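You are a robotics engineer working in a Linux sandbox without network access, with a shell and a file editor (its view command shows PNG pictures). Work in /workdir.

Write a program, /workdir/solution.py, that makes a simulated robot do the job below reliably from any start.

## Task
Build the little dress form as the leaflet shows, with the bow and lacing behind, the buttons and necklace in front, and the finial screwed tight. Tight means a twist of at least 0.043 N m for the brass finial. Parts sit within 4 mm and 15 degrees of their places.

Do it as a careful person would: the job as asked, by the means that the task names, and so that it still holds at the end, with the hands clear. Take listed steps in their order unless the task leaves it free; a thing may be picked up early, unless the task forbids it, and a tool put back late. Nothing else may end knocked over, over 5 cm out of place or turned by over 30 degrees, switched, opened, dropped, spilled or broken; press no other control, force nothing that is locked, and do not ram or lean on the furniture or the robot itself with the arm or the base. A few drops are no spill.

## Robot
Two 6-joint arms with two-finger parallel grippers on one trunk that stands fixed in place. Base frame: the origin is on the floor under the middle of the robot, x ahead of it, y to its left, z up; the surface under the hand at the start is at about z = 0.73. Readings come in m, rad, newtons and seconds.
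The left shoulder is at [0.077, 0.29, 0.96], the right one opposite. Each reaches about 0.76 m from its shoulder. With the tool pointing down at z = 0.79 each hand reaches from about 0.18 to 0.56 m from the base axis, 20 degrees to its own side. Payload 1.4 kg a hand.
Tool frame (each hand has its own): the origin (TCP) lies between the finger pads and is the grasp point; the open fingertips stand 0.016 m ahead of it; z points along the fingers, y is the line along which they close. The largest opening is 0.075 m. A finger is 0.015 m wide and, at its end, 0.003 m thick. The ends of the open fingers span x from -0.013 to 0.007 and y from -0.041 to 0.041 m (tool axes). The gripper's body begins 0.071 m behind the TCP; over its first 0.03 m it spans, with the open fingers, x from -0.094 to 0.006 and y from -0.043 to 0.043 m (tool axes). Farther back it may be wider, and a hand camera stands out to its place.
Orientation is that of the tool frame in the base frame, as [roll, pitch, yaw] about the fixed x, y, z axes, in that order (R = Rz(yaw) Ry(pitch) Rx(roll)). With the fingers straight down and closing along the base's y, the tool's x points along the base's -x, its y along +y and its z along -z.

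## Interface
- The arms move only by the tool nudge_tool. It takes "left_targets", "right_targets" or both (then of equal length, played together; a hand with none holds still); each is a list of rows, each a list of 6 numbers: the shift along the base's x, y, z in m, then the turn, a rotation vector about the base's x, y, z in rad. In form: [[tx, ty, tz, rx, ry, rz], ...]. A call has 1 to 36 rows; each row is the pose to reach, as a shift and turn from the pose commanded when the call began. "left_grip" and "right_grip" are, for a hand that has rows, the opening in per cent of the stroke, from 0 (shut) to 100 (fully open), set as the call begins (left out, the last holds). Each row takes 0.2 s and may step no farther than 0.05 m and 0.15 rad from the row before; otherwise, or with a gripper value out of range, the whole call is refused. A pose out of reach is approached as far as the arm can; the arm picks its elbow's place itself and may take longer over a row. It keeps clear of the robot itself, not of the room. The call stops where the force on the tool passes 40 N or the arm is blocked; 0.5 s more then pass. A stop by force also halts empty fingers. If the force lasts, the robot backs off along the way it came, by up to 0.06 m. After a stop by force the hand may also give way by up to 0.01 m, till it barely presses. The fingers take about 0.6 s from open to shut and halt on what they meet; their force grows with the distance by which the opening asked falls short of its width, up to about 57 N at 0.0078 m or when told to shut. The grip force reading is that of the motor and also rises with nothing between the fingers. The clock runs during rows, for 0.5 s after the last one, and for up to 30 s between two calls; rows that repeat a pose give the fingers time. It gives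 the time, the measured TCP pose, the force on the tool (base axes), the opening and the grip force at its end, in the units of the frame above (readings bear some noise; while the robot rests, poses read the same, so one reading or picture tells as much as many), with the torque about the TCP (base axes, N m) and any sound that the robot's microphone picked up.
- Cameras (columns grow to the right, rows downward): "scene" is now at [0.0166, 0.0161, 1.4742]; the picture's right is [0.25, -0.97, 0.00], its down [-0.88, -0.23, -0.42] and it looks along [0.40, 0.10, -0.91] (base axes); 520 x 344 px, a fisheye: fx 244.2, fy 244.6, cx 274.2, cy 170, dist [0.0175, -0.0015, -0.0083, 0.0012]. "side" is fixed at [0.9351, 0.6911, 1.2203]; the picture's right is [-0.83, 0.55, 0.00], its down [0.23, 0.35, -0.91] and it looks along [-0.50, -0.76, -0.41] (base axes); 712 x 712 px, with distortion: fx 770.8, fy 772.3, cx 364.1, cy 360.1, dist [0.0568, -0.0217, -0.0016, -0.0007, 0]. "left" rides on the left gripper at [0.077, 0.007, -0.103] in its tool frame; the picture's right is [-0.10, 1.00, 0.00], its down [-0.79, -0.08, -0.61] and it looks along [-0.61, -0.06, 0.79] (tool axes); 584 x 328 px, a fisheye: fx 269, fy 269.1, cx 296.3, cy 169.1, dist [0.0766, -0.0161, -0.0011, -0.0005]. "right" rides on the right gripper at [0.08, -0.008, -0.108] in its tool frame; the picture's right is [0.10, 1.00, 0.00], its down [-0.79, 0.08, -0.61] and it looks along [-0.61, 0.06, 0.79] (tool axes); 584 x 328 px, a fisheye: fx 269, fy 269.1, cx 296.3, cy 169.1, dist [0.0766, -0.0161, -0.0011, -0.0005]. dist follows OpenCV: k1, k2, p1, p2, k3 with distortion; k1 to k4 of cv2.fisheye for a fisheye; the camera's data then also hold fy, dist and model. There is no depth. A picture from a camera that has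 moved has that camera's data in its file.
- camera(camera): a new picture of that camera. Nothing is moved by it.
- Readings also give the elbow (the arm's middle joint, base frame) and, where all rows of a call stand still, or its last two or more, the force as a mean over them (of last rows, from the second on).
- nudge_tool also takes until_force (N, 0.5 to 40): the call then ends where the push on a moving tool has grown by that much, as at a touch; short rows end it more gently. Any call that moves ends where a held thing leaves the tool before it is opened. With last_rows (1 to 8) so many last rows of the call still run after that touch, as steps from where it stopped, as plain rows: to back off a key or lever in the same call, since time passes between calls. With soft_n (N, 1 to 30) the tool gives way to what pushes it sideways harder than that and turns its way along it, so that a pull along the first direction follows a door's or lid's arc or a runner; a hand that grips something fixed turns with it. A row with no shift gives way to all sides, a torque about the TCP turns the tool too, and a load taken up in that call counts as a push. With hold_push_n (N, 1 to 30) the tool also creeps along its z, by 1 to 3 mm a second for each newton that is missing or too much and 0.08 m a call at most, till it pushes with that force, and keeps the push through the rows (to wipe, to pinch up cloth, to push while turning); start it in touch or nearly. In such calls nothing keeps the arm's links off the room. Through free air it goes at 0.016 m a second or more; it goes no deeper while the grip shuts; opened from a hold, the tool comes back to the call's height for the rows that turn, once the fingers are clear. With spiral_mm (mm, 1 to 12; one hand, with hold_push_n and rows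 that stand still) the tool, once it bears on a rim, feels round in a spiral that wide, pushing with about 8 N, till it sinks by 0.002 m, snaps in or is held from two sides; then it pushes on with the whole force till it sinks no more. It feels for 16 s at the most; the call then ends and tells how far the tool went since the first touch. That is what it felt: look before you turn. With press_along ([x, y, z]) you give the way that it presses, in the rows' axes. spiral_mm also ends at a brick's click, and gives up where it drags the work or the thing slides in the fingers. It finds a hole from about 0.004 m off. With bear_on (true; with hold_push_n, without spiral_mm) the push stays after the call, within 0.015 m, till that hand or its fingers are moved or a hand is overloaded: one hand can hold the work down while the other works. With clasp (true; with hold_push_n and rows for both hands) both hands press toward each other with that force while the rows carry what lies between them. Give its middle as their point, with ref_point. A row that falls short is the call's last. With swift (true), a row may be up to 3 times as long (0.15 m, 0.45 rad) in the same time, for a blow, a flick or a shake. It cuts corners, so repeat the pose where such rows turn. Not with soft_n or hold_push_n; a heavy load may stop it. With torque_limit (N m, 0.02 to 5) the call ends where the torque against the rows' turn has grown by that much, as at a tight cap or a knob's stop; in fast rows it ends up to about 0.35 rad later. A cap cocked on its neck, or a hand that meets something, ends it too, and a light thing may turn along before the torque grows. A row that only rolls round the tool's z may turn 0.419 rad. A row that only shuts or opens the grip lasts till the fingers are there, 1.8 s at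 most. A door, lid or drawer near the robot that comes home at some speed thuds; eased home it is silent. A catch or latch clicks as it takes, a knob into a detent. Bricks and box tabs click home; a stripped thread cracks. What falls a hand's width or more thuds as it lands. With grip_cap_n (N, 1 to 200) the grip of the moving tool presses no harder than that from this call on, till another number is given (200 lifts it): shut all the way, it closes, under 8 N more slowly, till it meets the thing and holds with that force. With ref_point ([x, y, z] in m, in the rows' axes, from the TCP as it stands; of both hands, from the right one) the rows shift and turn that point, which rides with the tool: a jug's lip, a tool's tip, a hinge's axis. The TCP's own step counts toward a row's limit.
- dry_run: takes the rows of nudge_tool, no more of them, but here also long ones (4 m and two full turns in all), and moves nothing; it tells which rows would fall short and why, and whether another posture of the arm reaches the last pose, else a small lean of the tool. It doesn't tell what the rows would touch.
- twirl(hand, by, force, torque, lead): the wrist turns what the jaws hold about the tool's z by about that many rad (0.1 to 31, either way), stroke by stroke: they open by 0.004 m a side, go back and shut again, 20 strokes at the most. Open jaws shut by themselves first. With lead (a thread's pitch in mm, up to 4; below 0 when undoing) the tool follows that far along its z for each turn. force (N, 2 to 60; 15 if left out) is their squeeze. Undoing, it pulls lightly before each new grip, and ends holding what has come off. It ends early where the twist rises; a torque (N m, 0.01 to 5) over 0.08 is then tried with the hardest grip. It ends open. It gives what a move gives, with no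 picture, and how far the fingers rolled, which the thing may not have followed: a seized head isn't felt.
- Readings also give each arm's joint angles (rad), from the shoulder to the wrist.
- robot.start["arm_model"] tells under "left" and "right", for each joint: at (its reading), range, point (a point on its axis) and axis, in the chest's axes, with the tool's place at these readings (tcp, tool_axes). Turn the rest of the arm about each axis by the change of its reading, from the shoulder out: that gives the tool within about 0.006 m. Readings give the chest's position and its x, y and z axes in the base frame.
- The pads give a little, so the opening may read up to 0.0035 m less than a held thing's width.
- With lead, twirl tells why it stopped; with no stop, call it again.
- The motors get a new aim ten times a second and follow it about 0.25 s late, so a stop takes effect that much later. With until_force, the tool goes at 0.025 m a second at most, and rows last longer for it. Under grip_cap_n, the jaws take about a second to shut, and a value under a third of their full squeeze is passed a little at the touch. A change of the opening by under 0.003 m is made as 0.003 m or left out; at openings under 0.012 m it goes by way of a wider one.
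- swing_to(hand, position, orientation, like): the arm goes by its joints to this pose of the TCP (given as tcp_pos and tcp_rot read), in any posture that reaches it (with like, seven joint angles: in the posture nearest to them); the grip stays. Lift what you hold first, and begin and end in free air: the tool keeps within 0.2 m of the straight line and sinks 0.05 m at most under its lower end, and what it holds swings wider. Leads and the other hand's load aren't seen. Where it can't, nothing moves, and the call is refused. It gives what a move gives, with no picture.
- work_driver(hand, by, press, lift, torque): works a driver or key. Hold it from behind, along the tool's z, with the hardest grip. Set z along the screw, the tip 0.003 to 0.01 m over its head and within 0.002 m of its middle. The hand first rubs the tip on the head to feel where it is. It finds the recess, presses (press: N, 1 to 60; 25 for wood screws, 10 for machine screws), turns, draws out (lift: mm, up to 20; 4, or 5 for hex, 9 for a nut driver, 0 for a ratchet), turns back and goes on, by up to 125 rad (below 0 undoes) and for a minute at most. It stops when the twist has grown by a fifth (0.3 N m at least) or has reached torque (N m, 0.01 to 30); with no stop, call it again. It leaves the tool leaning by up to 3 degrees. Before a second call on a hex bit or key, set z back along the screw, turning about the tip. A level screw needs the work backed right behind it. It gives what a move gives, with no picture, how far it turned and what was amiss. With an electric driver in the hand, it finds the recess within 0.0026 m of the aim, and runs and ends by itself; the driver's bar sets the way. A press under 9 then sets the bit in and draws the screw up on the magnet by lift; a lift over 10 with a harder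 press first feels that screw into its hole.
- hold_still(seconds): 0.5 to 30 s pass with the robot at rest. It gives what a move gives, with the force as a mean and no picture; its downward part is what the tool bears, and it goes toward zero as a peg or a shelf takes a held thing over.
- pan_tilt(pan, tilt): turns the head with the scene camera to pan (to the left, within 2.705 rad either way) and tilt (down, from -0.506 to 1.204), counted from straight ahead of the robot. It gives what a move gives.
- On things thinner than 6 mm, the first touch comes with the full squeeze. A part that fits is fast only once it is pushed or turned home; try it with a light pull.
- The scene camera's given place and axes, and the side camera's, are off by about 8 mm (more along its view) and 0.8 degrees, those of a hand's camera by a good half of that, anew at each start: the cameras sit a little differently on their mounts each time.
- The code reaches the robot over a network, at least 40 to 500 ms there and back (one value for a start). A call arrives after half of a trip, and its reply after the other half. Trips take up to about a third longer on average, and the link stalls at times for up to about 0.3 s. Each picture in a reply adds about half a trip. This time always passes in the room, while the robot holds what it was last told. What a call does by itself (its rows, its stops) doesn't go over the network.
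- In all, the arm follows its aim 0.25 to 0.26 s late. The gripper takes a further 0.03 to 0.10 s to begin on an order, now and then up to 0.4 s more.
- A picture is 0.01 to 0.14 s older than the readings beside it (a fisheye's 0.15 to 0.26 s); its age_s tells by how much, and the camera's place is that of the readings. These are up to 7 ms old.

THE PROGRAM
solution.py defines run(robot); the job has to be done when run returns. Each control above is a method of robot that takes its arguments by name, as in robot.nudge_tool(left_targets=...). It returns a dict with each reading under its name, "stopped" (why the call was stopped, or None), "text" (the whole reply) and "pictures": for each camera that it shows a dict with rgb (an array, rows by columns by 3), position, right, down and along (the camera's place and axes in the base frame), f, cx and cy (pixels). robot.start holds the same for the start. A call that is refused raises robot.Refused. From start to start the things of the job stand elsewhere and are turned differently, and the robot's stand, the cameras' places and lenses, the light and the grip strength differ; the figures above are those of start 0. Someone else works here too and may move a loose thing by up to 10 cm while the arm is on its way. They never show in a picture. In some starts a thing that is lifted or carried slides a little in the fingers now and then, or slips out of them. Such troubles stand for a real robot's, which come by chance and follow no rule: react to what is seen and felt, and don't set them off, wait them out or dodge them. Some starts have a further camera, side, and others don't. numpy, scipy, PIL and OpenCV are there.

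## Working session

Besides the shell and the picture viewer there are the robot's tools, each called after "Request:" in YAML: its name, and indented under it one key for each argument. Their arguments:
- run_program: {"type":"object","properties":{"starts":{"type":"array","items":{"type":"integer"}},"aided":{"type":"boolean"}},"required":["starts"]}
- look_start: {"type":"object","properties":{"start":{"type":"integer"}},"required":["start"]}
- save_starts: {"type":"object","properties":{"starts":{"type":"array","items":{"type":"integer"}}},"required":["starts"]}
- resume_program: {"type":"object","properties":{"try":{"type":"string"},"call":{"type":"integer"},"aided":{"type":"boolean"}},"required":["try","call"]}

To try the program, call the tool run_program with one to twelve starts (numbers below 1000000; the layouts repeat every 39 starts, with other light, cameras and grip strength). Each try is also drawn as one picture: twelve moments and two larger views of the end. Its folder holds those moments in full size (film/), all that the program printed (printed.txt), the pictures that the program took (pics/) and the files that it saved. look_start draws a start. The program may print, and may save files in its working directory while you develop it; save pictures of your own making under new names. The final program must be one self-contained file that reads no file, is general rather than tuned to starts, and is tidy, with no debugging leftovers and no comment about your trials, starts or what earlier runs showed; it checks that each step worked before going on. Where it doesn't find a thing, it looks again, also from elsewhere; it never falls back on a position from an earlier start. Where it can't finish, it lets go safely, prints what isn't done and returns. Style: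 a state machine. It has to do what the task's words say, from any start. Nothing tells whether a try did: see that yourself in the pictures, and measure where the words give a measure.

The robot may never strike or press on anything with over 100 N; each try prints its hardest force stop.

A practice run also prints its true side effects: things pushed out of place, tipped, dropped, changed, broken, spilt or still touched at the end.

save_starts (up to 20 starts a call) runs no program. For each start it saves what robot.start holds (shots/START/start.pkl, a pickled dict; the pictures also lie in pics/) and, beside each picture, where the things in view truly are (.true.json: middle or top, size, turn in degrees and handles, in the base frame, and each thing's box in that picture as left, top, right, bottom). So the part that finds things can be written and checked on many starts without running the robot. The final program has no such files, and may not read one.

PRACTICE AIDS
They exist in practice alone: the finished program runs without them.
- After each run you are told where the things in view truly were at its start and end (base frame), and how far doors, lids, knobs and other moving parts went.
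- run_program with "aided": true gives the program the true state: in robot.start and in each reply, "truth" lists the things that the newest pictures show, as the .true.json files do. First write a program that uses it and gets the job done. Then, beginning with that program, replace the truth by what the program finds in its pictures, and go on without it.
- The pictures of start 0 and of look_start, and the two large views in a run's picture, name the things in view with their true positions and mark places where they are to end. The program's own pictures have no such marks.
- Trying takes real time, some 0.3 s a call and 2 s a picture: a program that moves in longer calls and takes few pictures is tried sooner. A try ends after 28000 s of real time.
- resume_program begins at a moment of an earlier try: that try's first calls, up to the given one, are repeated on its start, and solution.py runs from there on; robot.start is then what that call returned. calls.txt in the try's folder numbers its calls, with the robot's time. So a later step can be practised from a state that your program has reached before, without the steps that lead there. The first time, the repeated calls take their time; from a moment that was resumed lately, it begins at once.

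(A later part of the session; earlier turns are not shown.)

Request:
run_program:
  starts: [411,412,413,414,415,423]

```text
start 411: the program ran to its end; ended at 856 s after 570 calls; force stops 0; side effects: none; picture: runs/049_start411/film.png
truly, at the start (base frame, m): cast foot middle [0.43, -0.002, 0.752], turned -135.0 degrees; turned column middle [0.286, 0.03, 0.759], turned 154.0 degrees; large skirt hoop middle [0.618, 0.085, 0.755], turned -120.0 degrees; middle skirt hoop middle [0.356, -0.179, 0.755], turned -110.0 degrees; small skirt hoop middle [0.464, 0.176, 0.755], turned -69.0 degrees; hip block middle [0.258, -0.089, 0.758], turned 25.0 degrees; corset block middle [0.542, -0.05, 0.76], turned -160.0 degrees; bust block middle [0.55, 0.282, 0.761], turned -177.0 degrees; neck piece middle [0.468, -0.119, 0.752], turned -125.0 degrees; brass finial middle [0.398, 0.116, 0.748], turned 139.0 degrees; teal project board middle [0.451, -0.024, 0.734], turned -135.0 degrees; dress form leaflet middle [0.684, -0.196, 0.863], turned -136.0 degrees
truly, at the end (base frame, m): cast foot middle [0.431, -0.002, 0.752], turned -136.0 degrees; turned column middle [0.431, -0.003, 0.775], turned 41.0 degrees; large skirt hoop middle [0.431, -0.003, 0.801], turned -138.0 degrees; middle skirt hoop middle [0.431, -0.003, 0.823], turned -133.0 degrees; small skirt hoop middle [0.431, -0.002, 0.845], turned -43.0 degrees; hip block middle [0.435, -0.006, 0.87], turned -131.0 degrees; corset block middle [0.429, 0.0, 0.9], turned -134.0 degrees; bust block middle [0.429, 0.0, 0.933], turned -132.0 degrees; neck piece middle [0.432, -0.002, 0.958], turned -134.0 degrees; brass finial middle [0.432, -0.002, 0.973], turned -88.0 degrees
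The dress form is built.

start 412: the program ran to its end; ended at 934 s after 571 calls; force stops 0; side effects: none; picture: runs/049_start412/film.png
truly, at the start (base frame, m): cast foot middle [0.475, 0.039, 0.752], turned -134.0 degrees; turned column middle [0.374, 0.043, 0.759], turned -51.0 degrees; large skirt hoop middle [0.661, 0.13, 0.755], turned -119.0 degrees; middle skirt hoop middle [0.396, -0.149, 0.755], turned -154.0 degrees; small skirt hoop middle [0.533, 0.192, 0.755], turned -104.0 degrees; hip block middle [0.304, -0.05, 0.758], turned 26.0 degrees; corset block middle [0.588, -0.006, 0.76], turned -159.0 degrees; bust block middle [0.636, 0.293, 0.761], turned -11.0 degrees; neck piece middle [0.515, -0.077, 0.752], turned -124.0 degrees; brass finial middle [0.425, 0.117, 0.748], turned 178.0 degrees; teal project board middle [0.496, 0.019, 0.734], turned -134.0 degrees
truly, at the end (base frame, m): cast foot middle [0.475, 0.04, 0.752], turned -135.0 degrees; turned column middle [0.475, 0.04, 0.775], turned -140.0 degrees; large skirt hoop middle [0.475, 0.039, 0.801], turned -138.0 degrees; middle skirt hoop middle [0.475, 0.039, 0.823], turned -134.0 degrees; small skirt hoop middle [0.475, 0.039, 0.845], turned -134.0 degrees; hip block middle [0.479, 0.035, 0.87], turned -134.0 degrees; corset block middle [0.473, 0.04, 0.9], turned -133.0 degrees; bust block middle [0.473, 0.041, 0.933], turned -133.0 degrees; neck piece middle [0.476, 0.038, 0.958], turned -135.0 degrees; brass finial middle [0.476, 0.038, 0.973], turned 108.0 degrees
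Setback: the neck isn't where it was expected.
The dress form is built.

start 413: the program ran to its end; ended at 786 s after 557 calls; force stops 0; side effects: none; picture: runs/049_start413/film.png
truly, at the start (base frame, m): cast foot middle [0.403, -0.12, 0.752], turned -135.0 degrees; turned column middle [0.24, -0.218, 0.759], turned -172.0 degrees; large skirt hoop middle [0.59, -0.032, 0.755], turned -120.0 degrees; middle skirt hoop middle [0.334, -0.354, 0.755], turned -154.0 degrees; small skirt hoop middle [0.463, 0.032, 0.755], turned -105.0 degrees; hip block middle [0.279, -0.03, 0.755], turned -160.0 degrees; corset block middle [0.515, -0.167, 0.76], turned -160.0 degrees; bust block middle [0.54, 0.151, 0.761], turned -128.0 degrees; neck piece middle [0.384, -0.21, 0.752], turned -177.0 degrees; brass finial middle [0.383, 0.082, 0.739], turned -18.0 degrees; teal project board middle [0.424, -0.142, 0.734], turned -135.0 degrees; dress form leaflet middle [0.615, -0.332, 0.863], turned -135.0 degrees
truly, at the end (base frame, m): cast foot middle [0.403, -0.12, 0.752], turned -135.0 degrees; turned column middle [0.403, -0.12, 0.775], turned -139.0 degrees; large skirt hoop middle [0.403, -0.12, 0.801], turned 131.0 degrees; middle skirt hoop middle [0.403, -0.12, 0.823], turned 136.0 degrees; small skirt hoop middle [0.403, -0.12, 0.845], turned -133.0 degrees; hip block middle [0.407, -0.124, 0.87], turned -132.0 degrees; corset block middle [0.401, -0.118, 0.9], turned -136.0 degrees; bust block middle [0.401, -0.118, 0.933], turned -133.0 degrees; neck piece middle [0.403, -0.12, 0.958], turned 135.0 degrees; brass finial middle [0.403, -0.12, 0.973], turned -76.0 degrees; teal project board middle [0.424, -0.141, 0.734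], turned -135.0 degrees
The dress form is built.

start 414: the program ran to its end; ended at 1268 s after 688 calls; force stops 0; side effects: none; picture: runs/049_start414/film.png
truly, at the start (base frame, m): cast foot middle [0.438, -0.014, 0.752], turned -135.0 degrees; turned column middle [0.332, 0.002, 0.759], turned -63.0 degrees; large skirt hoop middle [0.626, 0.074, 0.755], turned -120.0 degrees; middle skirt hoop middle [0.376, -0.185, 0.755], turned -33.0 degrees; small skirt hoop middle [0.499, 0.138, 0.755], turned -105.0 degrees; hip block middle [0.359, 0.075, 0.758], turned 104.0 degrees; corset block middle [0.551, -0.061, 0.76], turned -160.0 degrees; bust block middle [0.66, 0.223, 0.761], turned 51.0 degrees; neck piece middle [0.371, -0.054, 0.752], turned -146.0 degrees; brass finial middle [0.41, 0.185, 0.739], turned -33.0 degrees; teal project board middle [0.46, -0.035, 0.734], turned -135.0 degrees; dress form leaflet middle [0.66, -0.229, 0.863], turned -134.0 degrees
truly, at the end (base frame, m): cast foot middle [0.439, -0.014, 0.752], turned -136.0 degrees; turned column middle [0.439, -0.014, 0.775], turned -139.0 degrees; large skirt hoop middle [0.439, -0.015, 0.801], turned -139.0 degrees; middle skirt hoop middle [0.439, -0.015, 0.823], turned -49.0 degrees; small skirt hoop middle [0.439, -0.015, 0.845], turned -138.0 degrees; hip block middle [0.443, -0.018, 0.87], turned -134.0 degrees; corset block middle [0.437, -0.013, 0.9], turned -132.0 degrees; bust block middle [0.437, -0.013, 0.933], turned -133.0 degrees; neck piece middle [0.439, -0.015, 0.958], turned 134.0 degrees; brass finial middle [0.439, -0.015, 0.973], turned -75.0 degrees
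Setback: the middle hoop isn't where it was expected.
Setback: the right arm stopped: stopped in row 5 (right hand): the held thing left the tool; the commanded pose is now the measured one.
The dress form is built.

start 415: the program ran to its end; ended at 922 s after 620 calls; force stops 0; side effects: none; picture: runs/049_start415/film.png
truly, at the start (base frame, m): cast foot middle [0.438, -0.085, 0.752], turned -135.0 degrees; turned column middle [0.293, -0.134, 0.759], turned 46.0 degrees; large skirt hoop middle [0.626, 0.003, 0.755], turned -120.0 degrees; middle skirt hoop middle [0.353, -0.334, 0.755], turned -124.0 degrees; small skirt hoop middle [0.552, 0.189, 0.755], turned 54.0 degrees; hip block middle [0.352, -0.031, 0.758], turned 145.0 degrees; corset block middle [0.55, -0.132, 0.76], turned -160.0 degrees; bust block middle [0.677, 0.154, 0.761], turned 24.0 degrees; neck piece middle [0.47, -0.264, 0.752], turned -163.0 degrees; brass finial middle [0.457, 0.149, 0.739], turned -51.0 degrees; teal project board middle [0.46, -0.106, 0.734], turned -135.0 degrees; dress form leaflet middle [0.664, -0.294, 0.863], turned -134.0 degrees
truly, at the end (base frame, m): cast foot middle [0.439, -0.085, 0.752], turned -135.0 degrees; turned column middle [0.439, -0.085, 0.775], turned 39.0 degrees; large skirt hoop middle [0.439, -0.085, 0.801], turned -139.0 degrees; middle skirt hoop middle [0.439, -0.085, 0.823], turned -134.0 degrees; small skirt hoop middle [0.439, -0.084, 0.845], turned 46.0 degrees; hip block middle [0.443, -0.087, 0.87], turned -132.0 degrees; corset block middle [0.437, -0.082, 0.9], turned -134.0 degrees; bust block middle [0.437, -0.082, 0.933], turned -134.0 degrees; neck piece middle [0.439, -0.084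, 0.958], turned 134.0 degrees; brass finial middle [0.439, -0.084, 0.973], turned -95.0 degrees
Setback: the small hoop isn't where it was expected.
The dress form is built.

start 423: the program ran to its end; ended at 759 s after 513 calls; force stops 0; side effects: none; picture: runs/049_start423/film.png
truly, at the start (base frame, m): cast foot middle [0.403, -0.05, 0.752], turned -135.0 degrees; turned column middle [0.333, 0.023, 0.759], turned -6.0 degrees; large skirt hoop middle [0.59, 0.039, 0.755], turned -120.0 degrees; middle skirt hoop middle [0.298, -0.231, 0.755], turned 44.0 degrees; small skirt hoop middle [0.425, 0.129, 0.755], turned 16.0 degrees; hip block middle [0.231, -0.137, 0.758], turned 25.0 degrees; corset block middle [0.515, -0.096, 0.76], turned -160.0 degrees; bust block middle [0.508, 0.234, 0.761], turned -45.0 degrees; neck piece middle [0.36, -0.129, 0.752], turned -80.0 degrees; brass finial middle [0.325, 0.081, 0.739], turned -69.0 degrees; teal project board middle [0.424, -0.071, 0.734], turned -135.0 degrees; dress form leaflet middle [0.612, -0.275, 0.863], turned -133.0 degrees
truly, at the end (base frame, m): cast foot middle [0.403, -0.049, 0.752], turned -135.0 degrees; turned column middle [0.403, -0.049, 0.775], turned -51.0 degrees; large skirt hoop middle [0.403, -0.049, 0.801], turned -138.0 degrees; middle skirt hoop middle [0.403, -0.049, 0.823], turned 47.0 degrees; small skirt hoop middle [0.403, -0.049, 0.845], turned -43.0 degrees; hip block middle [0.406, -0.053, 0.87], turned -135.0 degrees; corset block middle [0.401, -0.047, 0.9], turned -137.0 degrees; bust block middle [0.401, -0.047, 0.933], turned -132.0 degrees; neck piece middle [0.403, -0.049, 0.958], turned -135.0 degrees; brass finial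 middle [0.403, -0.049, 0.973], turned 74.0 degrees; dress form leaflet middle [0.612, -0.275, 0.863], turned -133.0 degrees
The dress form is built.
```

View /workdir/runs/049_start414/film.png

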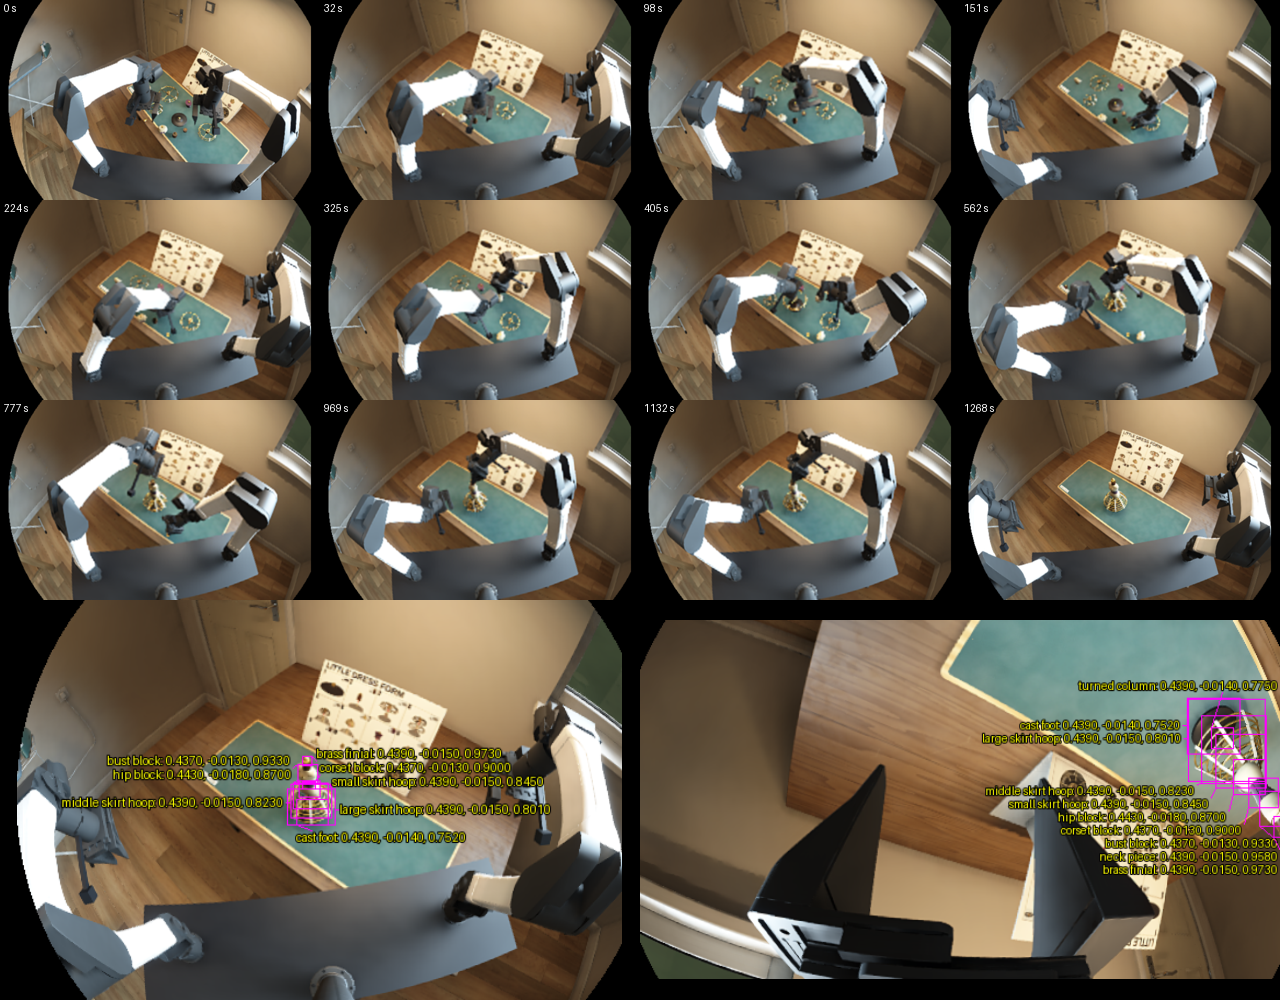

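```bash
cd /workdir && md5sum solution.py runs/049_start4*/solution.py runs/047_start410/solution.py runs/046_start400/solution.py && python3 -m pyflakes solution.py 2>/dev/null; head -30 solution.py; cat src/88_finial.py | head -120
```

```text
9acfaf6da133cf26632e57ba2909f0fc  solution.py
9acfaf6da133cf26632e57ba2909f0fc  runs/049_start411/solution.py
9acfaf6da133cf26632e57ba2909f0fc  runs/049_start412/solution.py
9acfaf6da133cf26632e57ba2909f0fc  runs/049_start413/solution.py
9acfaf6da133cf26632e57ba2909f0fc  runs/049_start414/solution.py
9acfaf6da133cf26632e57ba2909f0fc  runs/049_start415/solution.py
9acfaf6da133cf26632e57ba2909f0fc  runs/049_start423/solution.py
9acfaf6da133cf26632e57ba2909f0fc  runs/047_start410/solution.py
9acfaf6da133cf26632e57ba2909f0fc  runs/046_start400/solution.py
"""Builds the little dress form with two arms and their hand cameras.

The program keeps one Gaussian belief over the errors of both arms and the poses of the
board and of all parts.  Every picture corrects it by the edges of the parts' known shapes.
A planner picks hand, grasp and path on that belief, and a state machine (class Builder)
takes the steps of the leaflet, checking each of them before it goes on.
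"""
import copy
from collections import namedtuple
from itertools import takewhile

import cv2
import numpy as np
from scipy import ndimage
from scipy.sparse import csgraph
from scipy.spatial.transform import Rotation

cv2.setNumThreads(1)

MM = 0.001
DEG = np.pi / 180
UP = np.array([0.0, 0.0, 1.0])


# ---------------------------------------------------------------------------------------
# Rigid motions.  A pose is a 4 x 4 matrix; all helpers take stacks of them, too.
# ---------------------------------------------------------------------------------------

def rot(vector):
    vector = np.array(vector, float)
# ---------------------------------------------------------------------------------------
# Screwing the finial on.  The form is a torsion spring: every square joint turns freely
# through its play and then gives in step with the twist, so its wind-up is the gauge.
# ---------------------------------------------------------------------------------------

FINIAL = STANDING["finial"]
PITCH = 1 * MM
JOINTS = ORDER[1:-1]
# The wind-up of one joint: at the end of its play, under about 0.1 N m, and where the foot slips.
PLAY, TIGHT, SLIPPING = 5.5 * DEG, 9.0 * DEG, 12.0 * DEG
CAREFUL_TURN, WIDE_SWEEP = 35 * DEG, 80 * DEG
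# Ever smaller turns to and fro leave neighbouring joints at opposite ends of their play.
SETTLING_TURNS = PLAY * np.array([14, -10, 6, -2])
SETTLED_TWIST = PLAY * np.array([-1, 1, 1, -1, -1, 1, 1, -1])


class Sweep:
    """An arc on which a tilted hand goes round the finial; angle 0 is its anticlockwise end."""

    def __init__(self, rig, hand=None):
        """Plans the easiest arc, or the one that begins where this hand holds the finial."""
        self.rig, self.belief = rig, rig.belief
        belief, spans = rig.belief, ROUND_STEP * np.array(list(SWEEPS["finial"]))
        if hand:
            self.hand = hand
            self.grasp = invert(self.axis(False)) @ belief.place(hand)
            ease = arc_ease("finial", ease_of(belief, hand, FINIAL, self.axis(False) @ FINIAL.turns @ self.grasp))
            self.span = spans[ease[:, 0] > 0].max(initial=spans.min())
            return
        options, grasps = [], FINIAL.turns[:, None] @ FINIAL.grasps
        for hand in SIDE:
            tables = arc_ease("finial", ease_of(belief, hand, FINIAL, self.axis(False) @ grasps))
            options += [(ease.max(), hand, span, grasps.reshape(-1, 4, 4)[ease.argmax()])
                        for span, ease in zip(spans, tables) if span > WIDE_SWEEP]
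        ease, self.hand, self.span, self.grasp = max(options, key=lambda option: option[0])
        if ease == 0:
            raise Setback("the finial is out of reach")

    def axis(self, straight=True):
        """Where the finial is, or a little nearer to where the form would stand straight."""
        place = self.belief.place("finial")[:3, 3]
        toward = (self.belief.place("foot")[:3, 3] - place) * (1, 1, 0)
        return shift(place + straight * toward.clip(-1.5 * MM, 1.5 * MM))

    def tool(self, angle, straight=True):
        return self.axis(straight) @ spin(angle) @ self.grasp

    def arc(self, start, end, straight=True):
        return self.tool(np.linspace(start, end, 2 + int(abs(end - start) / (6 * DEG)))[1:], straight)

    def watch(self):
        """Brings the other hand to where it sees the form from the side and is clear of the arc."""
        axis = np.outer([0.02, 0.12, 0.21], UP)
        rim = RADIUS["foot"] * turns_by(np.pi / 2)[:, :3, 0] + 0.005 * UP
        clear_of = self.belief.solve(self.hand, self.tool(np.linspace(0, -self.span, 5)))

        def liking(rays):
            return (1 + (rays @ self.tool(0.0)[:3, 1]) ** 2) / (1 + ((rays[:, 2] - 0.35) / 0.3) ** 2)

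        if not any(watch(self.rig, OTHER[self.hand], carry(self.belief.place("foot"), points), liking, clear_of)
                   for points in (np.vstack([axis, rim]), axis)):
            raise Setback("there is no place to watch the form from")

    def hover(self, angle):
        """Brings the open hand from anywhere to above the finial, and the other one to watch."""
        rig, hand = self.rig, self.hand
        above = raised(self.tool(angle), LIFT)
        if length(miss_of(self.belief, hand, above)) > 0.01:
            begin_work(rig, hand, self.tool(angle))
        rig.travel(hand, self.belief.solve(hand, above), FINIAL.opening)
        self.watch()

    def come(self, angle):
        self.hover(angle)
        for height in (0.016, 0.0):
            look_at(self.rig, "finial", list(SIDE))
            self.rig.glide(self.hand, raised(self.tool(angle, False), height))

    def take(self, angle):
        rig, hand = self.rig, self.hand
        for _ in range(3):
            look_at(rig, "finial", [hand])
            if length(miss_of(self.belief, hand, self.tool(angle, False))) < 1.3 * MM:
                break
            rig.glide(hand, self.tool(angle, False), speed=0.003)
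        close_on(rig, hand, FINIAL)

    def turn(self, *angles):
        """Turns the held finial through some angles, the first being the present one."""
        self.rig.glide(self.hand, *np.concatenate([self.arc(*pair) for pair in zip(angles, angles[1:])]),
                       speed=0.04)
        loosen_form(self.belief, 1.5)
        if not self.rig.holds(self.hand):
            raise Setback("the finial slipped out of the fingers")

    def let_go(self):
        let_go(self.rig, self.hand, FINIAL)
        release_form(self.belief)

    def go_back(self, angle):
        self.rig.glide(self.hand, *self.arc(angle, 0.0, False), speed=0.04)

    def leave(self):
        self.rig.glide(self.hand, raised(self.belief.place(self.hand), LIFT))


def assume_twist(belief, twist):
    for name, turned in zip(JOINTS, np.broadcast_to(twist, len(JOINTS))):
        joint = belief.value[name] @ spin(turned - yaw_of(belief.value[name]))
        belief.fade(name, joint, np.array([1, 1, 1, 1, 1, 0]))


def tape_turn(belief, view, name):
    """By how much a hoop is turned from where it is believed, and how clearly that shows.

    In any light its eight tapes are of one colour, while the rings cross what lies beside them.
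    """
    outer, inner, low, high, width = MM * np.array(CAGES[name][2])
    up, across = grid(np.linspace(0.05, 0.9, 16), width * np.array([-0.8, -0.25, 0.25, 0.8]))
    turns = np.arange(-22.5, 22.5, 0.5) * DEG
```

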